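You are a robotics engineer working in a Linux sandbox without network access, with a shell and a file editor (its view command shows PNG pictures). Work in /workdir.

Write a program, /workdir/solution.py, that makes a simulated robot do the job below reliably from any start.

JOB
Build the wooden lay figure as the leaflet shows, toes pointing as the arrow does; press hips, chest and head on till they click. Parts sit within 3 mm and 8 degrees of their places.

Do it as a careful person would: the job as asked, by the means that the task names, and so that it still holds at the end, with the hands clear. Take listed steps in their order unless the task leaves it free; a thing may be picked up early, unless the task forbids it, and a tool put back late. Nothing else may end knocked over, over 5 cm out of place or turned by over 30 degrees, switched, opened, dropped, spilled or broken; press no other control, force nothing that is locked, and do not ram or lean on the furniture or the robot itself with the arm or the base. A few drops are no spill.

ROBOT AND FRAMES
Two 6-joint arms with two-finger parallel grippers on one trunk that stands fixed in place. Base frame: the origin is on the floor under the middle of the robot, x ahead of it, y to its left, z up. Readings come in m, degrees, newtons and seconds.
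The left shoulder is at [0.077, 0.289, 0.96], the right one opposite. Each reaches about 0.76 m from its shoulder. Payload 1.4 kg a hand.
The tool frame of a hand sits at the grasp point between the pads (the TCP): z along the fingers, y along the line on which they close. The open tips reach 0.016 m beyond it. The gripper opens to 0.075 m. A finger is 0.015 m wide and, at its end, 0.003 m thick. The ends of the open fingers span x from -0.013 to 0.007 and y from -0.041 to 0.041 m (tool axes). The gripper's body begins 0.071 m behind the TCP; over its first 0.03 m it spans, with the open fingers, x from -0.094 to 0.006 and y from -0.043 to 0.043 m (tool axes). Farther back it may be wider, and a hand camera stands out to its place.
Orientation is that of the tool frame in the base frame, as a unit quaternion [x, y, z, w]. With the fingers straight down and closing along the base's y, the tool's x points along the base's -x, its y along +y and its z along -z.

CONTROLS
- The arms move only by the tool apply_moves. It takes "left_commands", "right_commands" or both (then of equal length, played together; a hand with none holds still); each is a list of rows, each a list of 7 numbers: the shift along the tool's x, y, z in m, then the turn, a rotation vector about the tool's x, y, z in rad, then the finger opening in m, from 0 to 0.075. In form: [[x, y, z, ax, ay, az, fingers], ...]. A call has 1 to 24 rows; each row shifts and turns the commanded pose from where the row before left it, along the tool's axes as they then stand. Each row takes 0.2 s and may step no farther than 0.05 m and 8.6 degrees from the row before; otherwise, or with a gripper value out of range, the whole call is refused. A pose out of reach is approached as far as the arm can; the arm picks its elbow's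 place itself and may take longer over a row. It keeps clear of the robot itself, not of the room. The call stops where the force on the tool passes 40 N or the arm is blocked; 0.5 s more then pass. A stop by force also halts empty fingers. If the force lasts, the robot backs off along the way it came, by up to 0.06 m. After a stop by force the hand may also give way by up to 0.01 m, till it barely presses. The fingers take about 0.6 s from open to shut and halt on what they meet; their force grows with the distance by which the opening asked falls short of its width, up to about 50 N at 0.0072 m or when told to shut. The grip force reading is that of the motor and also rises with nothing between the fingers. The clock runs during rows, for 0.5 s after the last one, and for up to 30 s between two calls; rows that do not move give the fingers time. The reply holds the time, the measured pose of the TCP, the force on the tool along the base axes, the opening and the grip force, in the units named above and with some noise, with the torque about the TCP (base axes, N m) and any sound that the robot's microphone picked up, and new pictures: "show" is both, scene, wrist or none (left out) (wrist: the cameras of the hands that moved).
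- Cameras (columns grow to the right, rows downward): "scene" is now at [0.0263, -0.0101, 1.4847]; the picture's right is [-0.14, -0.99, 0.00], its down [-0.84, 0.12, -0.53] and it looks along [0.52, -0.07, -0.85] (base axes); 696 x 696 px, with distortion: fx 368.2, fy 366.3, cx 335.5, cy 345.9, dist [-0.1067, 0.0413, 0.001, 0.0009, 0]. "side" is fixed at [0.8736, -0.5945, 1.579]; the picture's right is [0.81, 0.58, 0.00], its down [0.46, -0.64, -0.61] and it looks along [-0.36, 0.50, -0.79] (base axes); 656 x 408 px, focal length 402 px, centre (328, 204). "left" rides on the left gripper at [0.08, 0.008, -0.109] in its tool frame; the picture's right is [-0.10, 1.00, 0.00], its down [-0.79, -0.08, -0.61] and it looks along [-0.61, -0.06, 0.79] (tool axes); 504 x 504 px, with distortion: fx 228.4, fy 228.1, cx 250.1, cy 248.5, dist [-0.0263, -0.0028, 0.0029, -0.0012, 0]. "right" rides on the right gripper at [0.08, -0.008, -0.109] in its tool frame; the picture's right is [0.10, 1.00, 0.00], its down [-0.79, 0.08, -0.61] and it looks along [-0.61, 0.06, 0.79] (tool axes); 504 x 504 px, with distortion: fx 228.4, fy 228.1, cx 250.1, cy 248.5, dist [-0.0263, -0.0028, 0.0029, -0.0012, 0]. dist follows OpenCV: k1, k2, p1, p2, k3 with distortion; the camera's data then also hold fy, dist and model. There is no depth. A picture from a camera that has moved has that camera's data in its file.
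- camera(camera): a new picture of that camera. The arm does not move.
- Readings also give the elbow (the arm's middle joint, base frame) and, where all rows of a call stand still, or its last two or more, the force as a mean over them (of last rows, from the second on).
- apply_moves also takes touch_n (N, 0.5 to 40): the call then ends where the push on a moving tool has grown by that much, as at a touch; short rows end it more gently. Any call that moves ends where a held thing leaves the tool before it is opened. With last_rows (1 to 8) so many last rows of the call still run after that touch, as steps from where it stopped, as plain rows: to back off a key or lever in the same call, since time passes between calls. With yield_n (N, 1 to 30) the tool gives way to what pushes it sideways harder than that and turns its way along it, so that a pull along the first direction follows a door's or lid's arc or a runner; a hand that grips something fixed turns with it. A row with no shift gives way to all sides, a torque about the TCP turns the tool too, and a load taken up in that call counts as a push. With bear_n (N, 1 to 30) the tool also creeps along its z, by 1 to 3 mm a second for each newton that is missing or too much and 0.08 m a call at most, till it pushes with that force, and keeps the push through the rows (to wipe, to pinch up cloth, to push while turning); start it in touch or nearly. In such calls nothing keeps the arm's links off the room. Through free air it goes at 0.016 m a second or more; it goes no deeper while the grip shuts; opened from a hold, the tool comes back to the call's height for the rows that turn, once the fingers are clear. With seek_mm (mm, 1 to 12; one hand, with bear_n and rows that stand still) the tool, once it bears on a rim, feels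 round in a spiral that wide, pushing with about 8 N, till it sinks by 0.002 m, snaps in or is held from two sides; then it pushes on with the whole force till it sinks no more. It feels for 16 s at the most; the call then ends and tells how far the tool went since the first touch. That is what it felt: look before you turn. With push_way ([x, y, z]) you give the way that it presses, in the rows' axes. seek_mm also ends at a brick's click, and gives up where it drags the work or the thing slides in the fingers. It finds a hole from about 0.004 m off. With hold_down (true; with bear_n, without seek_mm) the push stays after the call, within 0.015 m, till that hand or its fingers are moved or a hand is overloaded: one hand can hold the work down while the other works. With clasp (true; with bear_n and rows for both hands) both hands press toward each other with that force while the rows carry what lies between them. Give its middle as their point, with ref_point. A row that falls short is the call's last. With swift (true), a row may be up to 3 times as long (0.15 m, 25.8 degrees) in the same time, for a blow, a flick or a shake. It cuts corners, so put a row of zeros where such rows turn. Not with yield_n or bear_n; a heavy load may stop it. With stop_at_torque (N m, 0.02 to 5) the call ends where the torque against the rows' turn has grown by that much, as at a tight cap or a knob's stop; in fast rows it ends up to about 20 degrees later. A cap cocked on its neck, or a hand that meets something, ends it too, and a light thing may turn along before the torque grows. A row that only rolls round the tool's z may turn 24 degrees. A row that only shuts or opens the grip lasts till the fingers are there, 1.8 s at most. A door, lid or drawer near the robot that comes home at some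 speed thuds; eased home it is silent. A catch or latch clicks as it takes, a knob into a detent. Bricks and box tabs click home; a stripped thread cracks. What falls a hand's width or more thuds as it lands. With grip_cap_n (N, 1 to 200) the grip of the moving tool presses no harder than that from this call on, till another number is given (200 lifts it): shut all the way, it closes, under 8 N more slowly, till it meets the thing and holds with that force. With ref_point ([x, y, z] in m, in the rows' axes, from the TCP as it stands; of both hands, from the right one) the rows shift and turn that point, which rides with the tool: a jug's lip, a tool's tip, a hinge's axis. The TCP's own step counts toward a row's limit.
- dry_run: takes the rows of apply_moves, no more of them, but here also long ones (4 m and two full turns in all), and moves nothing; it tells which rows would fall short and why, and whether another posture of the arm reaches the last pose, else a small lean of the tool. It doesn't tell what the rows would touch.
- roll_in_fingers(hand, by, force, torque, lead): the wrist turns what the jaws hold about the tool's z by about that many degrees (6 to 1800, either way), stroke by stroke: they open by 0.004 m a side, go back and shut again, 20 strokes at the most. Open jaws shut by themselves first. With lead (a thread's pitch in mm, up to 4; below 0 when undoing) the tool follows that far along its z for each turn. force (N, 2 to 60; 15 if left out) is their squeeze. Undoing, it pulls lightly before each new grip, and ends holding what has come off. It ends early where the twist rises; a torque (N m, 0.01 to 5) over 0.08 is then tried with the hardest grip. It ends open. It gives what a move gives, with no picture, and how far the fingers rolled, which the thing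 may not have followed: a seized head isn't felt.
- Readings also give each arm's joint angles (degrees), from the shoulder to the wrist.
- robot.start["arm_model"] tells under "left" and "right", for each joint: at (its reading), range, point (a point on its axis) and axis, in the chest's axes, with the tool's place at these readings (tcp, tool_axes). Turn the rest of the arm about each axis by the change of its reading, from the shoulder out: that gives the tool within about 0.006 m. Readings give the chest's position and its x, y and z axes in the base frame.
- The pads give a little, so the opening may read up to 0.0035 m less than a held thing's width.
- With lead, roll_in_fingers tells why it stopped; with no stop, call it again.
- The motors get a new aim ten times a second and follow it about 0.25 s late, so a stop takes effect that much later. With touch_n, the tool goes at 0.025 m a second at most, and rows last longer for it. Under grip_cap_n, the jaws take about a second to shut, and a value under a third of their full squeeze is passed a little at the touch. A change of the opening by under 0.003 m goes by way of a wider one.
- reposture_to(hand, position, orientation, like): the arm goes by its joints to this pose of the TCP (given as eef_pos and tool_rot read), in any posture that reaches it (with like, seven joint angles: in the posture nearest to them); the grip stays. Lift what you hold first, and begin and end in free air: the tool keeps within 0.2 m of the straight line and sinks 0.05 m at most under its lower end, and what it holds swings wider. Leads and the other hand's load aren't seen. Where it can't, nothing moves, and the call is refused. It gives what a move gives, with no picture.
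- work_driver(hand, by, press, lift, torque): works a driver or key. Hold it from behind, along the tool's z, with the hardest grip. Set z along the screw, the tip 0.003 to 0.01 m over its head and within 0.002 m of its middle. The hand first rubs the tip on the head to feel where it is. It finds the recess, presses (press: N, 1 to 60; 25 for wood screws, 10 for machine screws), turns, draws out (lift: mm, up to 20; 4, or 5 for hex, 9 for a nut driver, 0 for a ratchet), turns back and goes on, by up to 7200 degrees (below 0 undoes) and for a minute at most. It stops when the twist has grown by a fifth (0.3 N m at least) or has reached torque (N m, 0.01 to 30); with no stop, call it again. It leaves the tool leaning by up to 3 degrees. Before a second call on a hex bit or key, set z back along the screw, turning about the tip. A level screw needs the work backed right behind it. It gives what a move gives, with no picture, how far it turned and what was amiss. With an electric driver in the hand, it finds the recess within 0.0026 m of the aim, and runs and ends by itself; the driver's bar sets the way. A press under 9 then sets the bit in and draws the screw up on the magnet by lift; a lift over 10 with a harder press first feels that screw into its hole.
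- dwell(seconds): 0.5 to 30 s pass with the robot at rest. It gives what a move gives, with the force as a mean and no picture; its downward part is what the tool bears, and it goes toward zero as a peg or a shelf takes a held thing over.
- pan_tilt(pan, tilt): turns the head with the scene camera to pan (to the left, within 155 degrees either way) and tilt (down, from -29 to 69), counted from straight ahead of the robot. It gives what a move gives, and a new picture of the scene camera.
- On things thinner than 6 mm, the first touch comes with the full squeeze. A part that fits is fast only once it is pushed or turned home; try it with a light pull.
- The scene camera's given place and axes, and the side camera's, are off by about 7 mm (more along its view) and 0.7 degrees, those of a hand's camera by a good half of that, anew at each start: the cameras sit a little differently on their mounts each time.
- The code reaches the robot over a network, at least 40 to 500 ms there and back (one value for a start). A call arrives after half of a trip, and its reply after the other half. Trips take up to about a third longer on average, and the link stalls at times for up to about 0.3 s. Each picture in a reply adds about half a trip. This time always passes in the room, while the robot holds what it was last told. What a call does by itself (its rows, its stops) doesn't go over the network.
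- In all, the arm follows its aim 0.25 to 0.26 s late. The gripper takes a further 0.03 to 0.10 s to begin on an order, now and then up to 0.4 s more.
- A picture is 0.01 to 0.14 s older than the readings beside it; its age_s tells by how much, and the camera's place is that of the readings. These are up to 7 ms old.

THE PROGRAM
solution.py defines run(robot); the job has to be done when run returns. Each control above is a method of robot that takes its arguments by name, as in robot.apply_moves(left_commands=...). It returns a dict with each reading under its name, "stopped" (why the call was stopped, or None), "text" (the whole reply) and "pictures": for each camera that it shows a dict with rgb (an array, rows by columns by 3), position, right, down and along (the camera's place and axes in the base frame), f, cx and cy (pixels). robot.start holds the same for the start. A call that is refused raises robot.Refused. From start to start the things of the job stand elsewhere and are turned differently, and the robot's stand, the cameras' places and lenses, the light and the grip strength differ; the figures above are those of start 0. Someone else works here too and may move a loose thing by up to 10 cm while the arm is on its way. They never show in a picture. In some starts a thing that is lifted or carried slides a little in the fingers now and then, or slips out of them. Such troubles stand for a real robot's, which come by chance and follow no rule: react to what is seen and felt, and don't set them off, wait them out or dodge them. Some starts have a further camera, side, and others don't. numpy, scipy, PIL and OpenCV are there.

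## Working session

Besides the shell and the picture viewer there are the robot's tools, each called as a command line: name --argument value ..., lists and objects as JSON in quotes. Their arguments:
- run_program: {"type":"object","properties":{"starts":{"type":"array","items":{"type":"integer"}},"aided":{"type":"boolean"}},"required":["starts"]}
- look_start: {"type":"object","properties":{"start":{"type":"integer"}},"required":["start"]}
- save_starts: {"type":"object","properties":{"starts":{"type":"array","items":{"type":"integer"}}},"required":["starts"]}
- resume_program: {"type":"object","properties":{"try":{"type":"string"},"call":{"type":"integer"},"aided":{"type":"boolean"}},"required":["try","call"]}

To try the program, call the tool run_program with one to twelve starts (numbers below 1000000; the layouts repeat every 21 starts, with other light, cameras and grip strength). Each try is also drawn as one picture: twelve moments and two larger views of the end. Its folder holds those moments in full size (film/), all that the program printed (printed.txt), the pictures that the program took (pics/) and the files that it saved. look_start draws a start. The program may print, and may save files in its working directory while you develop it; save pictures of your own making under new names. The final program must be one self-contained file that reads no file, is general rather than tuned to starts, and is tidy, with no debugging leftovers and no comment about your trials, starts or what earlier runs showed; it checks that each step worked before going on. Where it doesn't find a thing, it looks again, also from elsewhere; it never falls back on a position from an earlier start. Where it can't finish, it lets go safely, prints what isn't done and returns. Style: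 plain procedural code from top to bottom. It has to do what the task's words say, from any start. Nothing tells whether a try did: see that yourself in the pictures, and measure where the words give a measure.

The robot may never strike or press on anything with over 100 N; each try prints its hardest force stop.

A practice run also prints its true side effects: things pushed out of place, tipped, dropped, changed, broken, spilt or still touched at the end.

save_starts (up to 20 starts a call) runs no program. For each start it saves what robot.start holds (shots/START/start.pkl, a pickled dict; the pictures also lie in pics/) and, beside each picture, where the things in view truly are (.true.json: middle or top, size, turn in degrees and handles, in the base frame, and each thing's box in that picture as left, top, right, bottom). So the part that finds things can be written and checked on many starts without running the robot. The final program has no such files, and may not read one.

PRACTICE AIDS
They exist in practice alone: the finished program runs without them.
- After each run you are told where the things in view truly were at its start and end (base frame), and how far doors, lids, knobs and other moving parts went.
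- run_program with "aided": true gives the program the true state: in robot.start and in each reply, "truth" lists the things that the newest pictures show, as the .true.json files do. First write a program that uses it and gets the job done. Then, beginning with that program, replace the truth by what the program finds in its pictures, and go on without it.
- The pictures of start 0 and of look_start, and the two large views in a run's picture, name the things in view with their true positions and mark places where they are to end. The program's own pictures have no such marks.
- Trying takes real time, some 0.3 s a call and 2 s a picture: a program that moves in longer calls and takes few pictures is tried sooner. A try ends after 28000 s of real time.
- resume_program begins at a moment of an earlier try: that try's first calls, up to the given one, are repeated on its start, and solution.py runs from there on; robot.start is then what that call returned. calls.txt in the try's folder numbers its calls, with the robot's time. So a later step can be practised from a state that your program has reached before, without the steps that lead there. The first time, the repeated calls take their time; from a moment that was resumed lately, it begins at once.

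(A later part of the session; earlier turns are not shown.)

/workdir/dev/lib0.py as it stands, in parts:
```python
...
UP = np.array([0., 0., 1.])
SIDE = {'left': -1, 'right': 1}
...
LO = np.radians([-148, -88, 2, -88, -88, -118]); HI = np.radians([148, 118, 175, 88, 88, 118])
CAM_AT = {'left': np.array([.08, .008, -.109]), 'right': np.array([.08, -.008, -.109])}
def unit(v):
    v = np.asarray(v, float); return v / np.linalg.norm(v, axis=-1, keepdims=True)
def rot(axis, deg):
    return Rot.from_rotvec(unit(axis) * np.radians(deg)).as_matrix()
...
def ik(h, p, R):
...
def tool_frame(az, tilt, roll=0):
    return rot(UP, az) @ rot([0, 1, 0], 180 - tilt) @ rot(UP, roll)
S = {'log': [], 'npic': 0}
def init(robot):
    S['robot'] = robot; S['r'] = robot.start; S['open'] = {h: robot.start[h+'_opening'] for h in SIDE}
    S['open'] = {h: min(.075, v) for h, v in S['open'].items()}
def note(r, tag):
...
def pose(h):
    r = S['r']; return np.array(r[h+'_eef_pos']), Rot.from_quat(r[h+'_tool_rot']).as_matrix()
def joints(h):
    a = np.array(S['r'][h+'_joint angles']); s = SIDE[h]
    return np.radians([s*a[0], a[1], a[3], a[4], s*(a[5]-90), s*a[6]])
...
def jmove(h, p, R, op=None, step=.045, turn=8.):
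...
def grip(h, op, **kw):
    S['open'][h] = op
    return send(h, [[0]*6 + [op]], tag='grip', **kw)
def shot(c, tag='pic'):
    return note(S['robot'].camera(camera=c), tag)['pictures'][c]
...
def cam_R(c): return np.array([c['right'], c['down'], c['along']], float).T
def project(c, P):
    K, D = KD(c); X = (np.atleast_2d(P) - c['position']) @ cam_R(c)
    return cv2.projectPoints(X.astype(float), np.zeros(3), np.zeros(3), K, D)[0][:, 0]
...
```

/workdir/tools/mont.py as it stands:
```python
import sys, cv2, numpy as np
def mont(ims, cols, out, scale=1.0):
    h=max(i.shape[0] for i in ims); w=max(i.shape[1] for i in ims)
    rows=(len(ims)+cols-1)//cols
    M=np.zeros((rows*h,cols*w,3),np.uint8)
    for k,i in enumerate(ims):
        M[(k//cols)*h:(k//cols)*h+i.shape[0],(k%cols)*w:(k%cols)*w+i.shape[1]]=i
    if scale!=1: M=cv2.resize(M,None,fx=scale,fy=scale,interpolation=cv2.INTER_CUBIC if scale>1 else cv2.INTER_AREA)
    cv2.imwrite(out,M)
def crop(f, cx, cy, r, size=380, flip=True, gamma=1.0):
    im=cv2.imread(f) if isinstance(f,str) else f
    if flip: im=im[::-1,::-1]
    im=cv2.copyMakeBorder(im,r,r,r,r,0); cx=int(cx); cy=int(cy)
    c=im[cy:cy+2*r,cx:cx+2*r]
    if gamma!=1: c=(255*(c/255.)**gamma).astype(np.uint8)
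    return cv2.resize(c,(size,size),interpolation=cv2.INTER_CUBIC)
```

View /workdir/view/a.png

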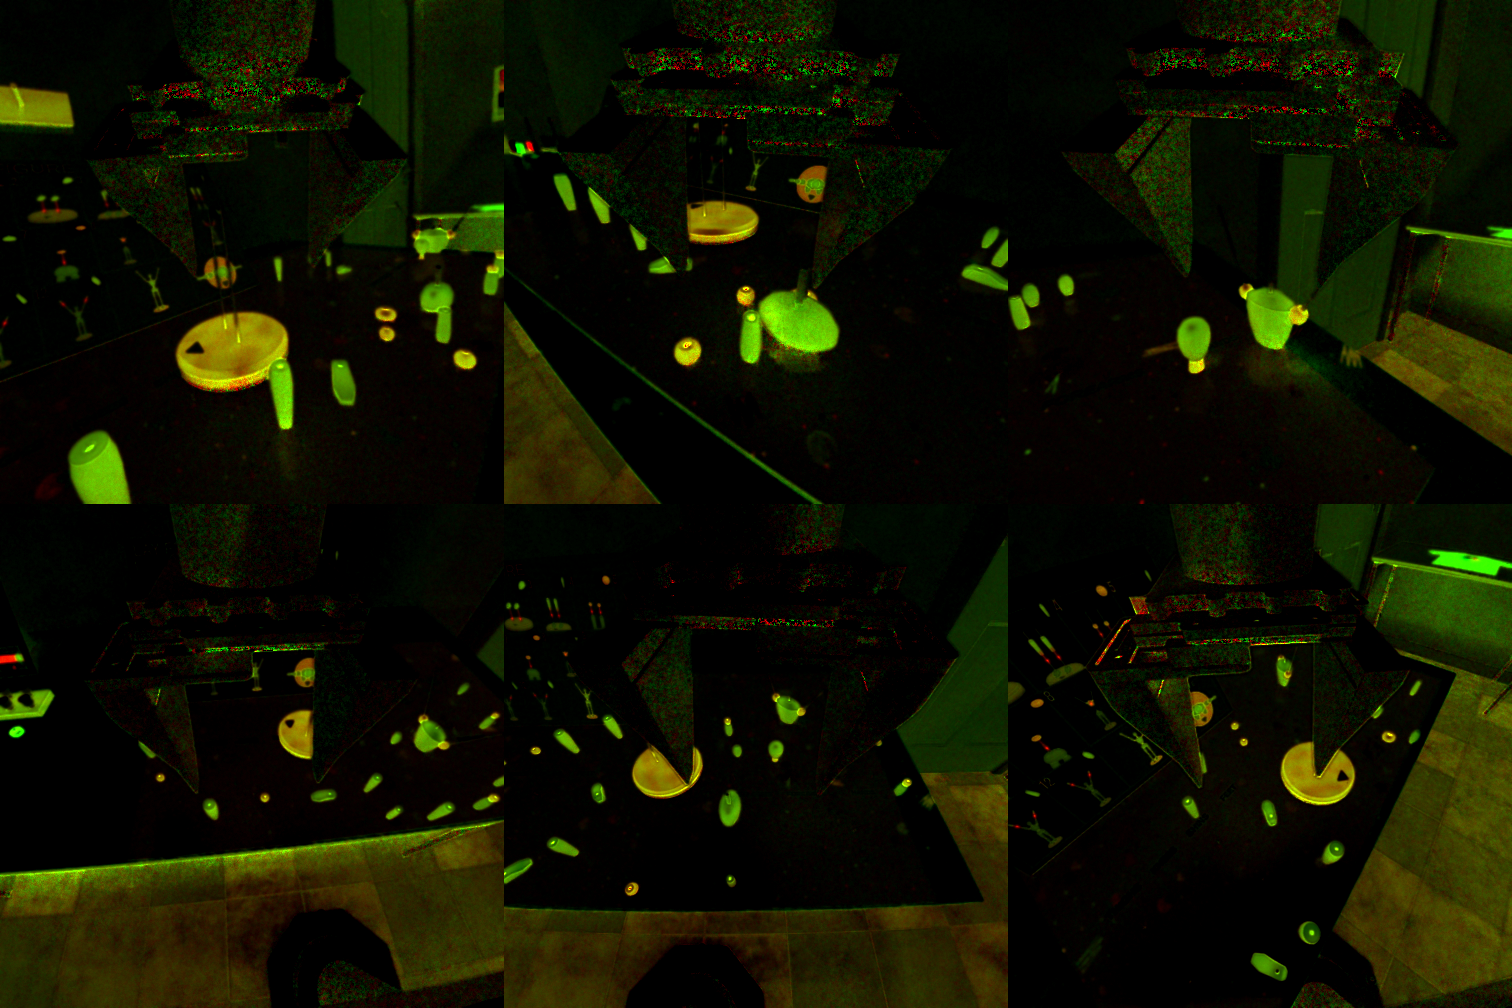

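```bash
cd /workdir; cat > solution.py <<'E'
import sys; sys.path.insert(0,'/workdir/dev')
from lib0 import *
def poses(h, n, seed):
    rng=np.random.default_rng(seed); out=[]; s=SIDE[h]
    while len(out)<n:
        p=np.array([rng.uniform(.28,.55),-s*rng.uniform(-.02,.38),rng.uniform(.94,1.05)])
        R=tool_frame(s*rng.uniform(-50,90),rng.uniform(-15,40),rng.uniform(-30,30))
        q=ik(h,p,R)
        if q is None or np.any(q<LO+.1) or np.any(q>HI-.1) or q[2]<.5: continue
        c=p+R@CAM_AT[h]; d=R@unit([-.61+.35,0,.79+.3])
        if d[2]>-.45: continue
        t=c+d*(.74-c[2])/d[2]
        if not(.38<t[0]<.66 and -.38<t[1]<.2): continue
        out.append((p,R,q))
    seq=[out.pop(0)]
    while out:
        k=int(np.argmin([np.abs(o[2]-seq[-1][2]).max() for o in out])); seq.append(out.pop(k))
    return seq
PARK={h:(np.array([.25,-.45*SIDE[h],.98]),tool_frame(-35*SIDE[h],0)) for h in SIDE}
def run(robot):
    init(robot); note(robot.start,'start')
    for h in SIDE: jmove(h,*PARK[h])
    note(robot.pan_tilt(pan=-8,tilt=55),'scene')
    for h in SIDE:
        for p,R,q in poses(h,16,1+SIDE[h]):
            jmove(h,p,R); shot(h,'cal')
        jmove(h,*PARK[h])
    # gripper seen by the other hand
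    jmove('left',np.array([.40,.13,1.04]),tool_frame(-80,60))
    for az,t,p in ((10,30,(.40,-.02,1.02)),(10,60,(.44,-.02,1.04)),(50,50,(.40,0,1.04))):
        if jmove('right',np.array(p),tool_frame(az,t)) is not None: shot('left','grip')
    grip('right',0.); grip('right',0.); shot('left','grip'); shot('right','grip')
    grip('right',0.02); grip('right',0.02); shot('right','grip')
    grip('right',0.04); grip('right',0.04); shot('right','grip')
    shot('scene','grip')
if __name__=='__main__':
    for h in SIDE:
        print(ik(h,*PARK[h]))
        for p,R,q in poses(h,16,1+SIDE[h]): print(p.round(2),np.degrees(q).round())
    print(ik('left',np.array([.40,.13,1.04]),tool_frame(-80,60)))
    for az,t,p in ((10,30,(.40,-.02,1.02)),(10,60,(.44,-.02,1.04)),(50,50,(.40,0,1.04))): print(ik('right',np.array(p),tool_frame(az,t)))
E
python3 solution.py
```

```text
[6.59477060e-01 5.24300740e-02 1.77193619e+00 1.31722639e+00
 5.95088679e-18 4.86118219e-02]
[0.45 0.09 0.94] [-35.  43.  55.  78. -29. -57.]
[0.38 0.15 1.  ] [-22.  15.  83.  78.  -6. -85.]
[0.36 0.07 1.01] [-43.   9.  89.  62. -26. -65.]
[0.36 0.15 0.94] [-30.  11. 101.  58. -19. -52.]
[0.51 0.08 0.96] [-23.  44.  51.  63.   8.  -1.]
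[0.51 0.11 1.  ] [-20.  41.  46.  69.   5. -10.]
[0.47 0.14 0.95] [-21.  37.  61.  70.   7.  18.]
[0.47 0.17 1.05] [-11.  28.  55.  75.  22.  29.]
[0.53 0.15 0.98] [-18.  45.  42.  73.   6.  26.]
[0.53 0.14 0.96] [-12.  47.  45.  69.  29.  29.]
[0.52 0.21 0.94] [-12.  40.  59.  69.  10.  57.]
[0.4  0.32 0.95] [14. 14. 98. 66. 37. 72.]
[0.39 0.21 0.95] [-11.   9. 101.  62.  21.  87.]
[0.33 0.21 1.05] [ -9. -18. 109.  58.  25.  39.]
[0.5  0.2  0.97] [-14.  21.  84.  45.  -3.   3.]
[0.31 0.01 1.  ] [ -56.   17.   81.   77.  -29. -110.]
[-6.59477060e-01  5.24300740e-02  1.77193619e+00  1.31722639e+00
 -5.95088679e-18 -4.86118219e-02]
[ 0.33 -0.    0.97] [ 50.  24.  78.  63.   2. -13.]
[ 0.37 -0.18  0.95] [ 27.   5. 108.  46.  13.   7.]
[ 0.42 -0.22  1.03] [12.  0. 96. 50.  1.  8.]
[ 0.36 -0.36  0.95] [-12.   9. 100.  62.  -3.  -9.]
[ 0.4  -0.25  0.99] [  1.  -5. 112.  41. -22. -21.]
[ 0.41 -0.22  1.01] [ 10.  -1. 102.  51. -20. -48.]
[ 0.38 -0.37  1.01] [ -8.  11.  85.  80.  -7. -83.]
[ 0.33 -0.33  1.01] [-10.  -1.  97.  80. -20. -84.]
[ 0.36 -0.    1.02] [48. 32. 53. 80. 15. 28.]
[0.31 0.   1.02] [55.  7. 92. 54. 22. 56.]
[ 0.3  -0.1   0.98] [48.  7. 98. 67. 24. 51.]
[ 0.39 -0.05  0.98] [ 38.   8. 100.  39.   9.  30.]
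[ 0.47 -0.2   0.94] [ 16.  10. 106.  30.  14.  37.]
[ 0.43 -0.29  0.95] [-0. 22. 85. 64.  4. 34.]
[ 0.4  -0.07  0.96] [39. 23. 82. 65. 28. 80.]
[ 0.43 -0.1   0.95] [37. 30. 75. 73. 35. 96.]
[-0.15490966  0.05457939  1.74814896  0.82811298  0.96045599  0.97102282]
[0.74421931 0.39728658 1.21789126 1.07389274 0.27306485 0.50645363]
[0.78350508 0.13191283 1.75045417 0.30175642 0.51828133 0.33551177]
[ 0.68138526  0.10394487  1.68326694  0.49079368 -0.1461564  -0.12383685]
```

run_program --starts '[0,4,13]' --aided true

```text
start 0: the program ran to its end; ended at 92 s after 87 calls; force stops 0; side effects: none; picture: runs/004_start0/film.png
truly, at the start (base frame, m): figure stand middle [0.558, 0.063, 0.82], turned 174.0 degrees; waist ball middle [0.474, -0.109, 0.746], turned 147.0 degrees; wooden foot middle [0.448, 0.022, 0.745], turned -137.0 degrees; wooden shin middle [0.455, 0.082, 0.763], turned 85.0 degrees; knee ball middle [0.453, -0.067, 0.746], turned 142.0 degrees; wooden thigh middle [0.462, 0.282, 0.766], turned -128.0 degrees; wooden upper arm middle [0.402, -0.265, 0.76], turned 102.0 degrees; wooden forearm middle [0.68, -0.273, 0.756], turned 101.0 degrees; wooden hand middle [0.734, -0.27, 0.753], turned -39.0 degrees; wooden foot middle [0.625, -0.253, 0.745], turned -4.0 degrees; wooden shin middle [0.697, -0.132, 0.763], turned 93.0 degrees; knee ball middle [0.388, -0.069, 0.746], turned 2.0 degrees; wooden thigh middle [0.468, 0.19, 0.766], turned 153.0 degrees; wooden upper arm middle [0.405, -0.353, 0.76], turned 118.0 degrees; wooden forearm middle [0.412, -0.099, 0.756], turned 77.0 degrees; wooden hand middle [0.754, -0.302, 0.753], turned 118.0 degrees
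truly, at the end (base frame, m): figure stand middle [0.558, 0.063, 0.82], turned 174.0 degrees; waist ball middle [0.474, -0.109, 0.746], turned 147.0 degrees; wooden foot middle [0.448, 0.022, 0.745], turned -137.0 degrees; wooden shin middle [0.455, 0.082, 0.763], turned 85.0 degrees; knee ball middle [0.453, -0.067, 0.746], turned 142.0 degrees; wooden thigh middle [0.462, 0.282, 0.766], turned -128.0 degrees; wooden upper arm middle [0.402, -0.265, 0.76], turned 102.0 degrees; wooden forearm middle [0.68, -0.273, 0.756], turned 101.0 degrees; wooden hand middle [0.734, -0.27, 0.753], turned -39.0 degrees; wooden foot middle [0.625, -0.253, 0.745], turned -4.0 degrees; wooden shin middle [0.697, -0.132, 0.763], turned 93.0 degrees; knee ball middle [0.388, -0.069, 0.746], turned 2.0 degrees; wooden thigh middle [0.468, 0.19, 0.766], turned 153.0 degrees; wooden upper arm middle [0.405, -0.353, 0.76], turned 118.0 degrees; wooden forearm middle [0.412, -0.099, 0.756], turned 77.0 degrees; wooden hand middle [0.754, -0.302, 0.753], turned 118.0 degrees

start 4: the program ran to its end; ended at 87 s after 87 calls; force stops 0; side effects: none; picture: runs/004_start4/film.png
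truly, at the start (base frame, m): figure stand middle [0.459, 0.073, 0.82], turned 74.0 degrees; waist ball middle [0.411, -0.097, 0.746], turned 137.0 degrees; wooden foot middle [0.537, 0.434, 0.745], turned -142.0 degrees; wooden shin middle [0.563, 0.289, 0.763], turned -63.0 degrees; knee ball middle [0.629, 0.289, 0.746], turned -112.0 degrees; wooden thigh middle [0.451, 0.247, 0.766], turned -4.0 degrees; wooden upper arm middle [0.504, -0.277, 0.76], turned 117.0 degrees; wooden forearm middle [0.474, -0.096, 0.756], turned 98.0 degrees; wooden hand middle [0.406, -0.266, 0.753], turned -75.0 degrees; wooden foot middle [0.35, 0.101, 0.745], turned -159.0 degrees; wooden shin middle [0.426, 0.431, 0.763], turned 138.0 degrees; knee ball middle [0.589, 0.112, 0.746], turned 59.0 degrees; wooden thigh middle [0.596, 0.156, 0.766], turned -170.0 degrees; wooden upper arm middle [0.539, -0.457, 0.751], turned -54.0 degrees; wooden forearm middle [0.411, -0.37, 0.756], turned 164.0 degrees; wooden hand middle [0.367, -0.233, 0.753], turned -165.0 degrees
truly, at the end (base frame, m): figure stand middle [0.459, 0.073, 0.82], turned 74.0 degrees; waist ball middle [0.411, -0.097, 0.746], turned 137.0 degrees; wooden foot middle [0.537, 0.434, 0.745], turned -142.0 degrees; wooden shin middle [0.563, 0.289, 0.763], turned -63.0 degrees; knee ball middle [0.629, 0.289, 0.746], turned -112.0 degrees; wooden thigh middle [0.451, 0.247, 0.766], turned -4.0 degrees; wooden upper arm middle [0.504, -0.277, 0.76], turned 117.0 degrees; wooden forearm middle [0.474, -0.096, 0.756], turned 98.0 degrees; wooden hand middle [0.406, -0.266, 0.753], turned -75.0 degrees; wooden foot middle [0.35, 0.101, 0.745], turned -159.0 degrees; wooden shin middle [0.426, 0.431, 0.763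], turned 138.0 degrees; knee ball middle [0.589, 0.112, 0.746], turned 59.0 degrees; wooden thigh middle [0.596, 0.156, 0.766], turned -170.0 degrees; wooden upper arm middle [0.539, -0.457, 0.751], turned -54.0 degrees; wooden forearm middle [0.411, -0.37, 0.756], turned 164.0 degrees; wooden hand middle [0.367, -0.233, 0.753], turned -165.0 degrees

start 13: the program ran to its end; ended at 85 s after 87 calls; force stops 0; side effects: none; picture: runs/004_start13/film.png
truly, at the start (base frame, m): figure stand middle [0.424, -0.026, 0.82], turned -85.0 degrees; waist ball middle [0.449, -0.316, 0.746], turned -2.0 degrees; wooden foot middle [0.408, 0.293, 0.745], turned -54.0 degrees; wooden shin middle [0.546, 0.263, 0.763], turned 7.0 degrees; knee ball middle [0.513, 0.382, 0.746], turned -61.0 degrees; wooden thigh middle [0.559, 0.335, 0.766], turned -136.0 degrees; wooden upper arm middle [0.427, 0.152, 0.76], turned 140.0 degrees; wooden forearm middle [0.646, -0.417, 0.756], turned -78.0 degrees; wooden hand middle [0.539, -0.2, 0.753], turned 19.0 degrees; wooden foot middle [0.476, 0.155, 0.745], turned 138.0 degrees; wooden shin middle [0.556, 0.18, 0.763], turned -73.0 degrees; knee ball middle [0.658, 0.186, 0.746], turned 55.0 degrees; wooden thigh middle [0.605, 0.256, 0.766], turned 23.0 degrees; wooden upper arm middle [0.588, -0.391, 0.76], turned 105.0 degrees; wooden forearm middle [0.428, -0.391, 0.756], turned -116.0 degrees; wooden hand middle [0.655, -0.386, 0.753], turned -25.0 degrees
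truly, at the end (base frame, m): figure stand middle [0.44, -0.108, 0.82], turned -85.0 degrees; waist ball middle [0.449, -0.316, 0.746], turned -2.0 degrees; wooden foot middle [0.408, 0.293, 0.745], turned -54.0 degrees; wooden shin middle [0.546, 0.263, 0.763], turned 7.0 degrees; knee ball middle [0.513, 0.382, 0.746], turned -61.0 degrees; wooden thigh middle [0.559, 0.335, 0.766], turned -136.0 degrees; wooden upper arm middle [0.427, 0.152, 0.76], turned 140.0 degrees; wooden forearm middle [0.646, -0.417, 0.756], turned -78.0 degrees; wooden hand middle [0.539, -0.2, 0.753], turned 19.0 degrees; wooden foot middle [0.476, 0.155, 0.745], turned 138.0 degrees; wooden shin middle [0.556, 0.18, 0.763], turned -73.0 degrees; knee ball middle [0.658, 0.186, 0.746], turned 55.0 degrees; wooden thigh middle [0.605, 0.256, 0.766], turned 23.0 degrees; wooden upper arm middle [0.588, -0.391, 0.76], turned 105.0 degrees; wooden forearm middle [0.428, -0.391, 0.756], turned -116.0 degrees; wooden hand middle [0.655, -0.386, 0.753], turned -25.0 degrees
```

```bash
cd /workdir; ls runs; cat runs/00[456]*/printed.txt; for d in runs/00[456]*; do stat -c '%y %n' $d/p000* $d/log.pkl; done
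```

```text
002_start0
003_start0
004_start0
004_start13
004_start4
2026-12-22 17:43:09.591728860 +0000 runs/004_start0/p000_scene_start.png
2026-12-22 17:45:10.733525821 +0000 runs/004_start0/log.pkl
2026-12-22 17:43:13.379728689 +0000 runs/004_start13/p000_scene_start.png
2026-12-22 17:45:11.775723372 +0000 runs/004_start13/log.pkl
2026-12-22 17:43:11.623728768 +0000 runs/004_start4/p000_scene_start.png
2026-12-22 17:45:07.491723565 +0000 runs/004_start4/log.pkl
```

```bash
cd /workdir; ls runs/004_start4 | tail -16; python3 -c "
import sys,glob; sys.path.insert(0,'tools')
from mont import *
f=sorted(glob.glob('runs/004_start4/p0*grip.png'))
g=lambda x:(255*(cv2.imread(x)/255.)**.55).astype(np.uint8)
mont([g(x)[::-1,::-1] for x in f[:7]]+[g(f[7])[100:604,100:604]],4,'view/a.png')
"
```

```text
p032_right_cal.png
p033_right_cal.png
p034_right_cal.png
p035_right_cal.png
p036_right_cal.png
p037_left_grip.png
p038_left_grip.png
p039_left_grip.png
p040_left_grip.png
p041_right_grip.png
p042_right_grip.png
p043_right_grip.png
p044_scene_grip.png
pics
printed.txt
solution.py
```

View /workdir/view/a.png

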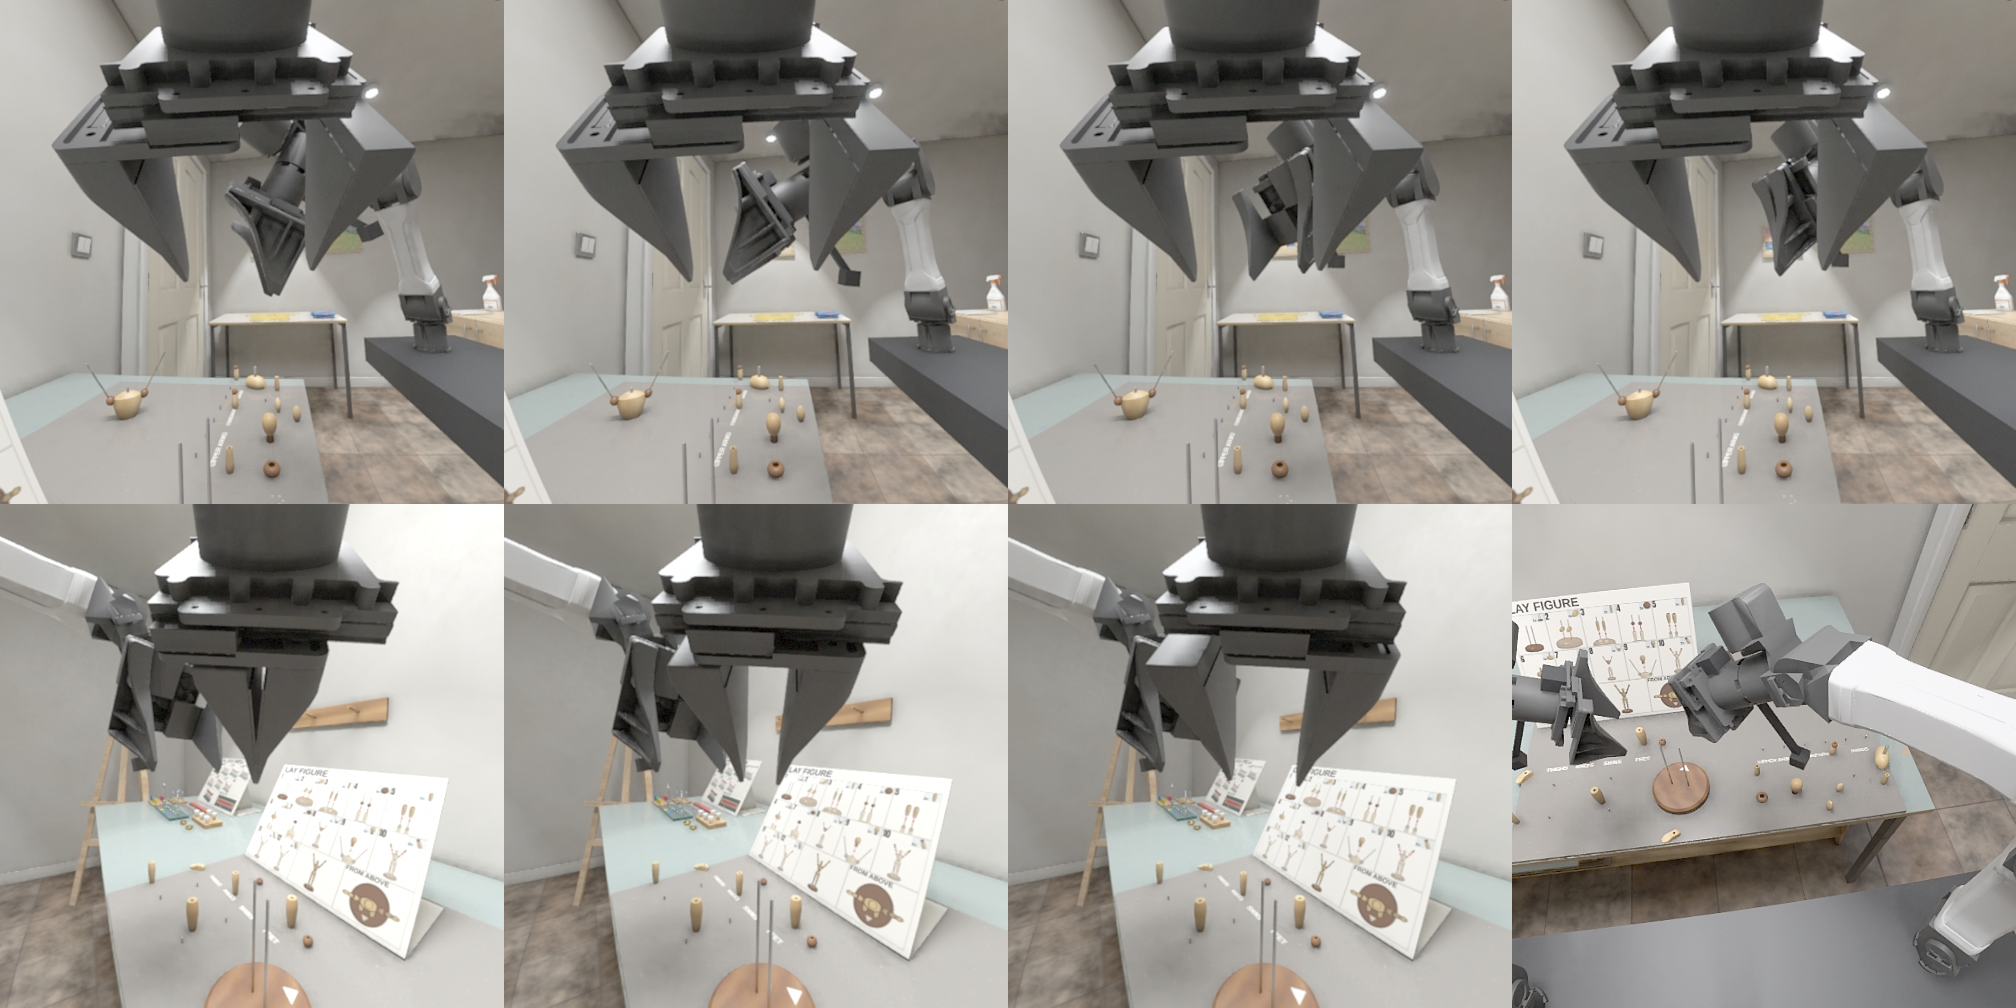

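```bash
cd /workdir; cat > dev/vis0.py <<'E'
import numpy as np, cv2, pickle
from scipy.spatial.transform import Rotation as Rot
from lib0 import *
cv2.setNumThreads(1)
def turned(profile, squash=1., at=(0,0,0), n=32, step=2.):
    z, r = np.array(profile, float).T
    zz = np.unique(np.r_[z, np.arange(z[0], z[-1], step)]); rr = np.interp(zz, z, r)
    a = np.arange(n) * 2*np.pi/n
    V = np.stack([np.outer(rr, np.cos(a)), np.outer(rr*squash, np.sin(a)), np.repeat(zz[:, None], n, 1)], -1).reshape(-1, 3)
    return (V + at) / 1000
def ball(r, z0, z1, zc, rz=None):
    z = np.linspace(z0, z1, 9); rz = rz or r
    return list(zip(z, r*np.sqrt(np.maximum(1 - ((z-zc)/rz)**2, 0))))
PROF = {
 'thigh': [(0,7.3),(20,9.6),(40,11),(48,10.3),(54,8.8)],
 'shin': [(0,5.6),(18,7.4),(34,8.5),(43,8.2),(49,7.3)],
 'knee': ball(9,0,14,7),
 'waist': ball(13.5,0,14,7,9.5),
 'upper': [(0,6.3),(5,7.6),(10,8),(20,7.4),(31,5.8)],
 'elbow': ball(7,31,42,36.5),
 'fore': [(0,5.6),(4,6.7),(8,7),(20,6.2),(35,4.5)],
 'hand': [(0,4.8),(6,7.3),(15,9),(22,7.8),(27,4.8),(29,2.5)],
 'disc': [(0,62),(12,62),(15,59)],
}
def build():
    M = {k: [turned(PROF[k])] for k in ('thigh','shin','knee','waist','fore')}
    M['upper'] = [turned(PROF['upper']), turned(PROF['elbow'])]
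    M['hand'] = [turned(PROF['hand'], 13/18)]
    M['stand'] = [turned(PROF['disc'], n=96, step=20)]
    foot = [(-21,6.5,0),(-21,6.5,9),(-17,7,13),(-3,8.3,13),(6,9,8),(6,9,0),(21,4.5,0),(21,4.5,5)]
    M['foot'] = [np.array([(s*w, y, z) for y, w, z in foot for s in (-1, 1)])/1000]
    return M
MODEL = build()
KIND = {'figure stand':'stand','waist ball':'waist','wooden foot':'foot','wooden shin':'shin','knee ball':'knee','wooden thigh':'thigh','wooden upper arm':'upper','wooden forearm':'fore','wooden hand':'hand'}
def thing_from_truth(t):
    return dict(kind=KIND[t['name']], p=np.array([t['centre'][0], t['centre'][1], t['foot_top_z'][0]]), R=rot(UP, t['yaw']), tilt=t['tilt'])
def make_view(c, rgb):
    im = rgb.astype(np.float32) + 2
    L = np.log(cv2.GaussianBlur(im, (0,0), .6)); a = L[...,0]-L[...,1]; b = L[...,1]-L[...,2]
    ok = im.mean(2) > 50
    H, ea, eb = np.histogram2d(a[ok], b[ok], bins=60, range=[[-.3,.3],[-.3,.3]])
    H = cv2.GaussianBlur(H, (0,0), 1); i, j = np.unravel_index(H.argmax(), H.shape); a0, b0 = ea[i]+.005, eb[j]+.005
    wb = im * np.exp([-a0, 0, b0]).astype(np.float32)
    warm = wb[...,0] - wb[...,2]
    sat = cv2.GaussianBlur(warm, (0,0), .6) / (cv2.GaussianBlur(wb[...,0] + wb[...,2], (0,0), .6) + 12)
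    U, _, Vt = np.linalg.svd(cam_R(c))
    return dict(p=np.array(c['position'], float), R=U@Vt, f=np.array([c['f'], c.get('fy', c['f'])]), c=np.array([c['cx'], c['cy']]), dist=np.array(c.get('dist', [0]*5), float), warm=warm, sat=sat, rgb=rgb, wb=wb)
def proj(v, X):
    C = (X - v['p']) @ v['R']; n = C[:, :2] / np.maximum(C[:, 2:], 1e-3)
    k1, k2, p1, p2, _ = v['dist']; x, y = n.T; r2 = np.minimum(x*x + y*y, 3.); g = 1 + k1*r2 + k2*r2*r2
    return np.c_[x*g + 2*p1*x*y + p2*(r2 + 2*x*x), y*g + p1*(r2 + 2*y*y) + 2*p2*x*y] * v['f'] + v['c'], C[:, 2]
def rays(v, uv):
    K = np.array([[v['f'][0],0,v['c'][0]],[0,v['f'][1],v['c'][1]],[0,0,1]])
    n = cv2.undistortPoints(np.array(uv, float).reshape(-1,1,2), K, v['dist'])[:,0]
    return unit(np.c_[n, np.ones(len(n))] @ v['R'].T)
def outline(v, V, gap=2.):
    uv, z = proj(v, V)
    if z.min() < .015: return None
    h, w = v['warm'].shape
    if uv[:,0].max() < 0 or uv[:,1].max() < 0 or uv[:,0].min() > w or uv[:,1].min() > h: return None
    i = cv2.convexHull(uv.astype(np.float32), returnPoints=False)[:,0]; j = np.roll(i, -1)
    e = uv[j] - uv[i]; l = np.hypot(*e.T) + 1e-9; s = np.r_[0, np.cumsum(l)]
    n = int(np.clip(s[-1]/gap, 10, 90)); t = (np.arange(n) + .5) * s[-1]/n
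    k = np.searchsorted(s, t) - 1; f = ((t - s[k]) / l[k])[:, None]
    f3 = f/z[j[k], None] / (f/z[j[k], None] + (1-f)/z[i[k], None])
    X = V[i[k]]*(1-f3) + V[j[k]]*f3
    return dict(X=X, uv=proj(v, X)[0], n=np.c_[e[k,1], -e[k,0]]/l[k,None], hull=uv[i], z=z.mean())
def inside(hull, uv):
    e = np.roll(hull, -1, 0) - hull; n = np.c_[e[:,1], -e[:,0]] / (np.hypot(*e.T)[:,None] + 1e-9)
    return -(uv @ n.T - (hull*n).sum(1)).max(1)
def sample(img, uv):
    uv = uv.astype(np.float32)
    return cv2.remap(img, uv[...,0], uv[...,1], cv2.INTER_LINEAR, borderMode=cv2.BORDER_REPLICATE)
def edges(v, uv, n, reach):
    t = np.arange(-reach-3, reach+3.01, .5)
    P = uv[:,None] + n[:,None]*t[None,:,None]
    W = sample(v['warm'], P); Sa = sample(v['sat'], P)
    step = (Sa[:, :-12] + Sa[:, 2:-10] - Sa[:, 10:-2] - Sa[:, 12:]) / 2
    step = np.minimum(step, .3) * (W[:, 2:-10] - W[:, 10:-2] > 3) + .1*(Sa[:, 4:-8] - Sa[:, 8:-4])
    g = np.maximum(W[:, 5:-7] - W[:, 7:-5], 0); g = g / (g.max(1, keepdims=True) + 1)
    tt = t[6:-6]; k = np.argmax(step * (.3 + g) * (1 - .3*(tt/(reach+1))**2), 1); r = np.arange(len(k))
    win = k[:,None] + 6 + np.arange(-4, 5); G = np.maximum(W[r[:,None], win-1] - W[r[:,None], win+1], 0)**2
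    d = (G * t[win]).sum(1) / (G.sum(1) + 1e-6)
    h, w = v['warm'].shape
    ok = (step[r, k] > .08) & (uv > 3).all(1) & (uv[:,0] < w-4) & (uv[:,1] < h-4)
    return d, ok
def measure(v, things, reach):
    O = [(i, outline(v, V @ t['R'].T + t['p'])) for i, t in enumerate(things) for V in MODEL[t['kind']]]
    O = [(i, o) for i, o in O if o]; out = []
    for i, o in O:
        keep = np.ones(len(o['uv']), bool); lo, hi = o['hull'].min(0)-4, o['hull'].max(0)+4
        for j, q in O:
            if q is not o and (q['hull'].min(0) < hi).all() and (q['hull'].max(0) > lo).all(): keep &= inside(q['hull'], o['uv']) < (-1 if i == j else -3)
        if keep.sum() < 3: continue
        d, ok = edges(v, o['uv'][keep], o['n'][keep], reach)
        if ok.sum() > 2: out.append((i, o['X'][keep][ok], o['n'][keep][ok], d[ok], o['uv'][keep][ok]))
    return out
def pull(v, X, n):
    C = (X - v['p']) @ v['R']; z = C[:, 2]; nf = n * v['f']
    return np.c_[nf[:,0]/z, nf[:,1]/z, -(nf[:,0]*C[:,0] + nf[:,1]*C[:,1])/z**2] @ v['R'].T
def expm(w): return Rot.from_rotvec(w).as_matrix()
def logm(R): return Rot.from_matrix(R).as_rotvec()
def adjust(views, things, reaches=(6,4,3,2,2,2)):
    B = views + things; N = 6*len(B)
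    for b in B: b.setdefault('p0', b['p'].copy()); b.setdefault('R0', b['R'].copy())
    for reach in reaches:
        H = np.zeros((N, N)); g = np.zeros(N); res = []
        for a, b in enumerate(B):
            w = 1/np.array(b['sig'])**2; s = slice(6*a, 6*a+6)
            H[s, s] += np.diag(w); g[s] += w * np.r_[b['p0'] - b['p'], logm(b['R0'] @ b['R'].T)]
        for a, v in enumerate(views):
            v['m'] = measure(v, things, reach)
            for i, X, n, d, uv in v['m']:
                G = pull(v, X, n); J = np.c_[-G, -np.cross(X - v['p'], G), G, np.cross(X - things[i]['p'], G)]
                w = 1/(1 + (d/(reach/4))**2) / .7**2; ix = np.r_[6*a:6*a+6, 6*(len(views)+i):6*(len(views)+i)+6]
                H[np.ix_(ix, ix)] += J.T @ (J*w[:,None]); g[ix] += J.T @ (w*d); res.append(d)
        x = np.linalg.solve(H, g)
        for a, b in enumerate(B): b['p'] = b['p'] + x[6*a:6*a+3]; b['R'] = expm(x[6*a+3:6*a+6]) @ b['R']
    res = np.concatenate(res)
    return len(res), np.median(res), np.median(np.abs(res)), np.sqrt(np.diag(np.linalg.inv(H))).reshape(-1, 6)
def blobs(v, thr=.14):
    n, lab, st, cen = cv2.connectedComponentsWithStats((v['sat'] > thr).astype(np.uint8))
    k = (st[:,4] > 6) & (st[:,4] < 20000); k[0] = False
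    return cen[k], st[k,4]
def coarse(v, things):
    cen, area = blobs(v); D = rays(v, cen)
    X = np.array([np.vstack(MODEL[t['kind']]).mean(0) @ t['R'].T + t['p'] for t in things])
    E = unit(X - v['p']); best = (-1, None)
    for i in range(len(E)):
        for j in np.nonzero(D @ E[i] > np.cos(np.radians(10)))[0]:
            R = expm(np.cross(D[j], E[i]))
            for tol in (3, 2, 1.5):
                C = (D @ R.T) @ E.T; m = C.argmax(0); ok = C.max(0) > np.cos(np.radians(tol))
                if ok.sum() >= 3: R = Rot.align_vectors(E[ok], D[m[ok]])[0].as_matrix()
            ang = np.degrees(np.arccos(np.minimum(((D @ R.T) @ E.T).max(0), 1))); sc = np.exp(-ang**2/2).sum()
            if sc > best[0]: best = (sc, R)
    if best[1] is not None: v['R'] = best[1] @ v['R']
    return best[0]
def draw(v, things, k=2, extra=()):
    im = cv2.resize((255*(v['rgb'][..., ::-1]/255.)**.7).astype(np.uint8), None, fx=k, fy=k, interpolation=cv2.INTER_CUBIC)
    for t in things:
        for V in MODEL[t['kind']]:
            o = outline(v, V @ t['R'].T + t['p'])
            if o: cv2.polylines(im, [np.round(((o['hull']+.5)*k-.5)*16).astype(np.int32)], True, (0,255,0), 1, cv2.LINE_AA, 4)
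    return im
def load(run):
    log = pickle.load(open(run+'/log.pkl','rb')); V = []
    for e in log:
        for c, p in e['pictures'].items():
            v = dict(cam=c, tag=e['tag'], state=e['state'], c=p, file=run+'/'+p['file']); V.append(v)
    return log, V
def view_of(e):
    v = make_view(e['c'], cv2.imread(e['file'])[..., ::-1]); v.update(cam=e['cam'], tag=e['tag'], state=e['state'], file=e['file']); v['p0'] = v['p'].copy(); v['R0'] = v['R'].copy(); return v
E
cat > dev/cal1.py <<'E'
import sys; sys.path.insert(0,'/workdir/dev'); sys.path.insert(0,'/workdir/tools')
from vis0 import *; from mont import *
np.set_printoptions(precision=2, suppress=True, linewidth=180)
run=sys.argv[1]; log,E=load(run)
things=[thing_from_truth(t) for t in log[0]['truth']]
if run.endswith('13'): things=things[1:]
for t in things: t['sig']=[3e-4,3e-4,1e-4,1e-4,1e-4,.005]
views=[view_of(e) for e in E if e['tag']=='cal']
for v in views:
    v['sig']=[.03]*3+[.1]*3; sc=coarse(v,things)
    T=[dict(t,sig=[1e-5]*6) for t in things]
    n,b,m,sd=adjust([v],T,(10,8,6,4,3,2))
    v['q']=(sc,n,m)
n,b,m,sd=adjust(views,things,(3,2,2)); print(n,b,m)
out=[]
for v,s in zip(views,sd):
    h=v['cam']; S['r']=v['state']; p,R=pose(h); q=joints(h)
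    dR=v['R']@v['R0'].T; pt=v['p']+dR@(p-v['p0'])
    print(h[0],np.degrees(q).round(),'dTCP',(pt-p)*1e3,'dRot(tool)',np.degrees(R.T@logm(dR)),'sd',(s[:3].max()*1e3).round(1),np.array(v['q']))
    out.append(dict(h=h,q=q,p=p,R=R,cp=v['p'],cR=v['R'],cp0=v['p0'],cR0=v['R0'],sd=s,file=v['file']))
pickle.dump((out,things),open(run+'/cal.pkl','wb'))
mont([draw(v,things,1)[::-1,::-1] for v in views[::3]],4,'view/a.png')
E
time python3 dev/cal1.py runs/004_start0
```

```text
11841 -0.5105750683682175 0.543101800737885
l [-35.  42.  55.  79. -29. -57.] dTCP [-8.12  5.23 -0.75] dRot(tool) [-2.4   2.39  4.8 ] sd 0.7 [  5.24 345.     0.86]
l [-22.  15.  83.  78.  -7. -85.] dTCP [-8.1  -0.68  2.33] dRot(tool) [-3.33  1.2   3.53] sd 1.5 [  5.41 247.     0.63]
l [-42.   9.  89.  62. -26. -66.] dTCP [-7.93  6.02 -6.01] dRot(tool) [-3.02  1.73  4.51] sd 0.6 [ 11.26 475.     0.84]
l [-30.  10. 101.  58. -20. -52.] dTCP [-12.43   5.39  -0.97] dRot(tool) [-2.36  2.19  4.21] sd 0.9 [  4.8  296.     0.82]
l [-24.  44.  51.  62.   8.  -1.] dTCP [-5.79  9.41 -4.57] dRot(tool) [-0.98  3.8   2.91] sd 0.6 [  8.93 435.     0.8 ]
l [-20.  43.  45.  70.   6.  -9.] dTCP [-7.48  5.89 -4.02] dRot(tool) [-1.5   3.75  3.19] sd 0.6 [ 10.62 426.     0.79]
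l [-21.  36.  62.  70.   6.  17.] dTCP [-3.81 11.69 -1.75] dRot(tool) [0.14 3.48 2.71] sd 0.6 [ 11.26 398.     0.65]
l [-11.  28.  55.  76.  22.  29.] dTCP [-3.24  8.47 -0.17] dRot(tool) [0.39 3.51 1.97] sd 1.1 [ 12.27 357.     0.57]
l [-18.  44.  42.  72.   6.  26.] dTCP [-2.62 10.19 -0.51] dRot(tool) [0.47 3.9  2.97] sd 0.8 [ 10.38 383.     0.69]
l [-12.  47.  45.  70.  29.  28.] dTCP [-2.21 11.25 -5.35] dRot(tool) [0.76 3.01 1.78] sd 0.7 [  9.75 369.     0.67]
l [-12.  40.  58.  69.  10.  56.] dTCP [-1.4   8.66  1.58] dRot(tool) [1.39 2.86 2.98] sd 0.8 [  8.37 323.     0.57]
l [14. 14. 98. 66. 36. 71.] dTCP [-5.28  8.69  3.17] dRot(tool) [1.15 1.66 1.36] sd 1.1 [ 11.72 309.     0.53]
l [-11.   8. 101.  62.  22.  88.] dTCP [ 1.78  8.25 -1.88] dRot(tool) [1.92 1.17 2.16] sd 0.9 [ 10.93 352.     0.62]
l [ -9. -18. 109.  58.  24.  40.] dTCP [-5.41  6.62 -3.44] dRot(tool) [0.77 2.91 2.37] sd 1.1 [ 14.01 332.     0.52]
l [-13.  21.  85.  45.  -2.   3.] dTCP [-8.31  7.98 -3.15] dRot(tool) [-0.65  3.58  3.55] sd 0.6 [  8.45 407.     0.81]
l [ -56.   18.   80.   77.  -29. -110.] dTCP [-7.34  5.61 -5.98] dRot(tool) [-2.66 -0.21  4.51] sd 0.9 [  9.13 378.     0.85]
r [ 50.  24.  77.  63.   2. -13.] dTCP [ 2.59 13.29 -1.46] dRot(tool) [ 0.93 -0.6   1.02] sd 0.9 [  7.33 372.     0.77]
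r [ 27.   5. 108.  46.  13.   6.] dTCP [ 8.3   0.72 -1.24] dRot(tool) [-0.02 -1.61  1.36] sd 0.4 [ 12.38 520.     0.64]
r [12. -0. 97. 49.  1.  8.] dTCP [10.63 -3.58  3.23] dRot(tool) [-0.27 -1.47  0.75] sd 1.0 [  9.37 358.     0.79]
r [-12.   9. 100.  62.  -4.  -9.] dTCP [ 7.52 -7.88 -4.88] dRot(tool) [ 0.53 -1.94  1.06] sd 0.8 [ 10.12 321.     0.65]
r [  0.  -4. 112.  42. -22. -21.] dTCP [10.5  -1.48  3.32] dRot(tool) [ 0.98 -1.27  0.38] sd 0.8 [ 11.81 428.     0.63]
r [ 10.  -1. 103.  50. -20. -48.] dTCP [7.22 6.12 3.32] dRot(tool) [ 1.86 -0.75  0.33] sd 0.8 [ 11.36 429.     0.57]
r [ -8.  11.  86.  80.  -7. -83.] dTCP [ 6.32  3.64 -3.85] dRot(tool) [2.3  0.04 0.79] sd 1.2 [ 13.91 337.     0.49]
r [-10.  -0.  96.  80. -20. -84.] dTCP [ 6.1   4.77 -1.07] dRot(tool) [2.23 0.2  0.11] sd 1.0 [ 14.97 366.     0.44]
r [48. 31. 54. 80. 15. 28.] dTCP [ 3.8   4.36 -3.35] dRot(tool) [-0.57 -1.55  1.16] sd 0.7 [ 13.27 446.     0.67]
r [55.  7. 91. 54. 22. 56.] dTCP [ 1.97  1.25 -1.75] dRot(tool) [-1.16 -1.16  1.33] sd 0.7 [ 12.83 434.     0.6 ]
r [48.  6. 99. 66. 24. 52.] dTCP [ 3.4  -0.69 -3.63] dRot(tool) [-1.19 -1.23  1.66] sd 0.7 [ 11.35 420.     0.59]
r [ 37.   7. 100.  40.   9.  30.] dTCP [6.86 2.05 2.7 ] dRot(tool) [-0.57 -1.15  0.96] sd 0.6 [ 12.58 509.     0.73]
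r [ 16.  10. 106.  30.  14.  37.] dTCP [ 7.49 -3.2   2.25] dRot(tool) [-0.45 -1.37  1.5 ] sd 1.5 [  5.69 186.     0.46]
r [-0. 22. 86. 63.  4. 34.] dTCP [  4.34 -11.91  -6.44] dRot(tool) [-1.59 -1.27  1.53] sd 1.0 [  5.46 200.     0.61]
r [39. 22. 83. 64. 27. 80.] dTCP [-0.29 -4.46 -3.95] dRot(tool) [-1.91 -0.49  1.73] sd 0.5 [ 11.77 421.     0.69]
r [37. 30. 74. 74. 35. 96.] dTCP [-1.26 -6.6  -0.83] dRot(tool) [-1.76  0.58  2.09] sd 0.7 [  9.77 280.     0.6 ]
real	0m7.250s
user	0m10.054s
sys	0m0.404s
```

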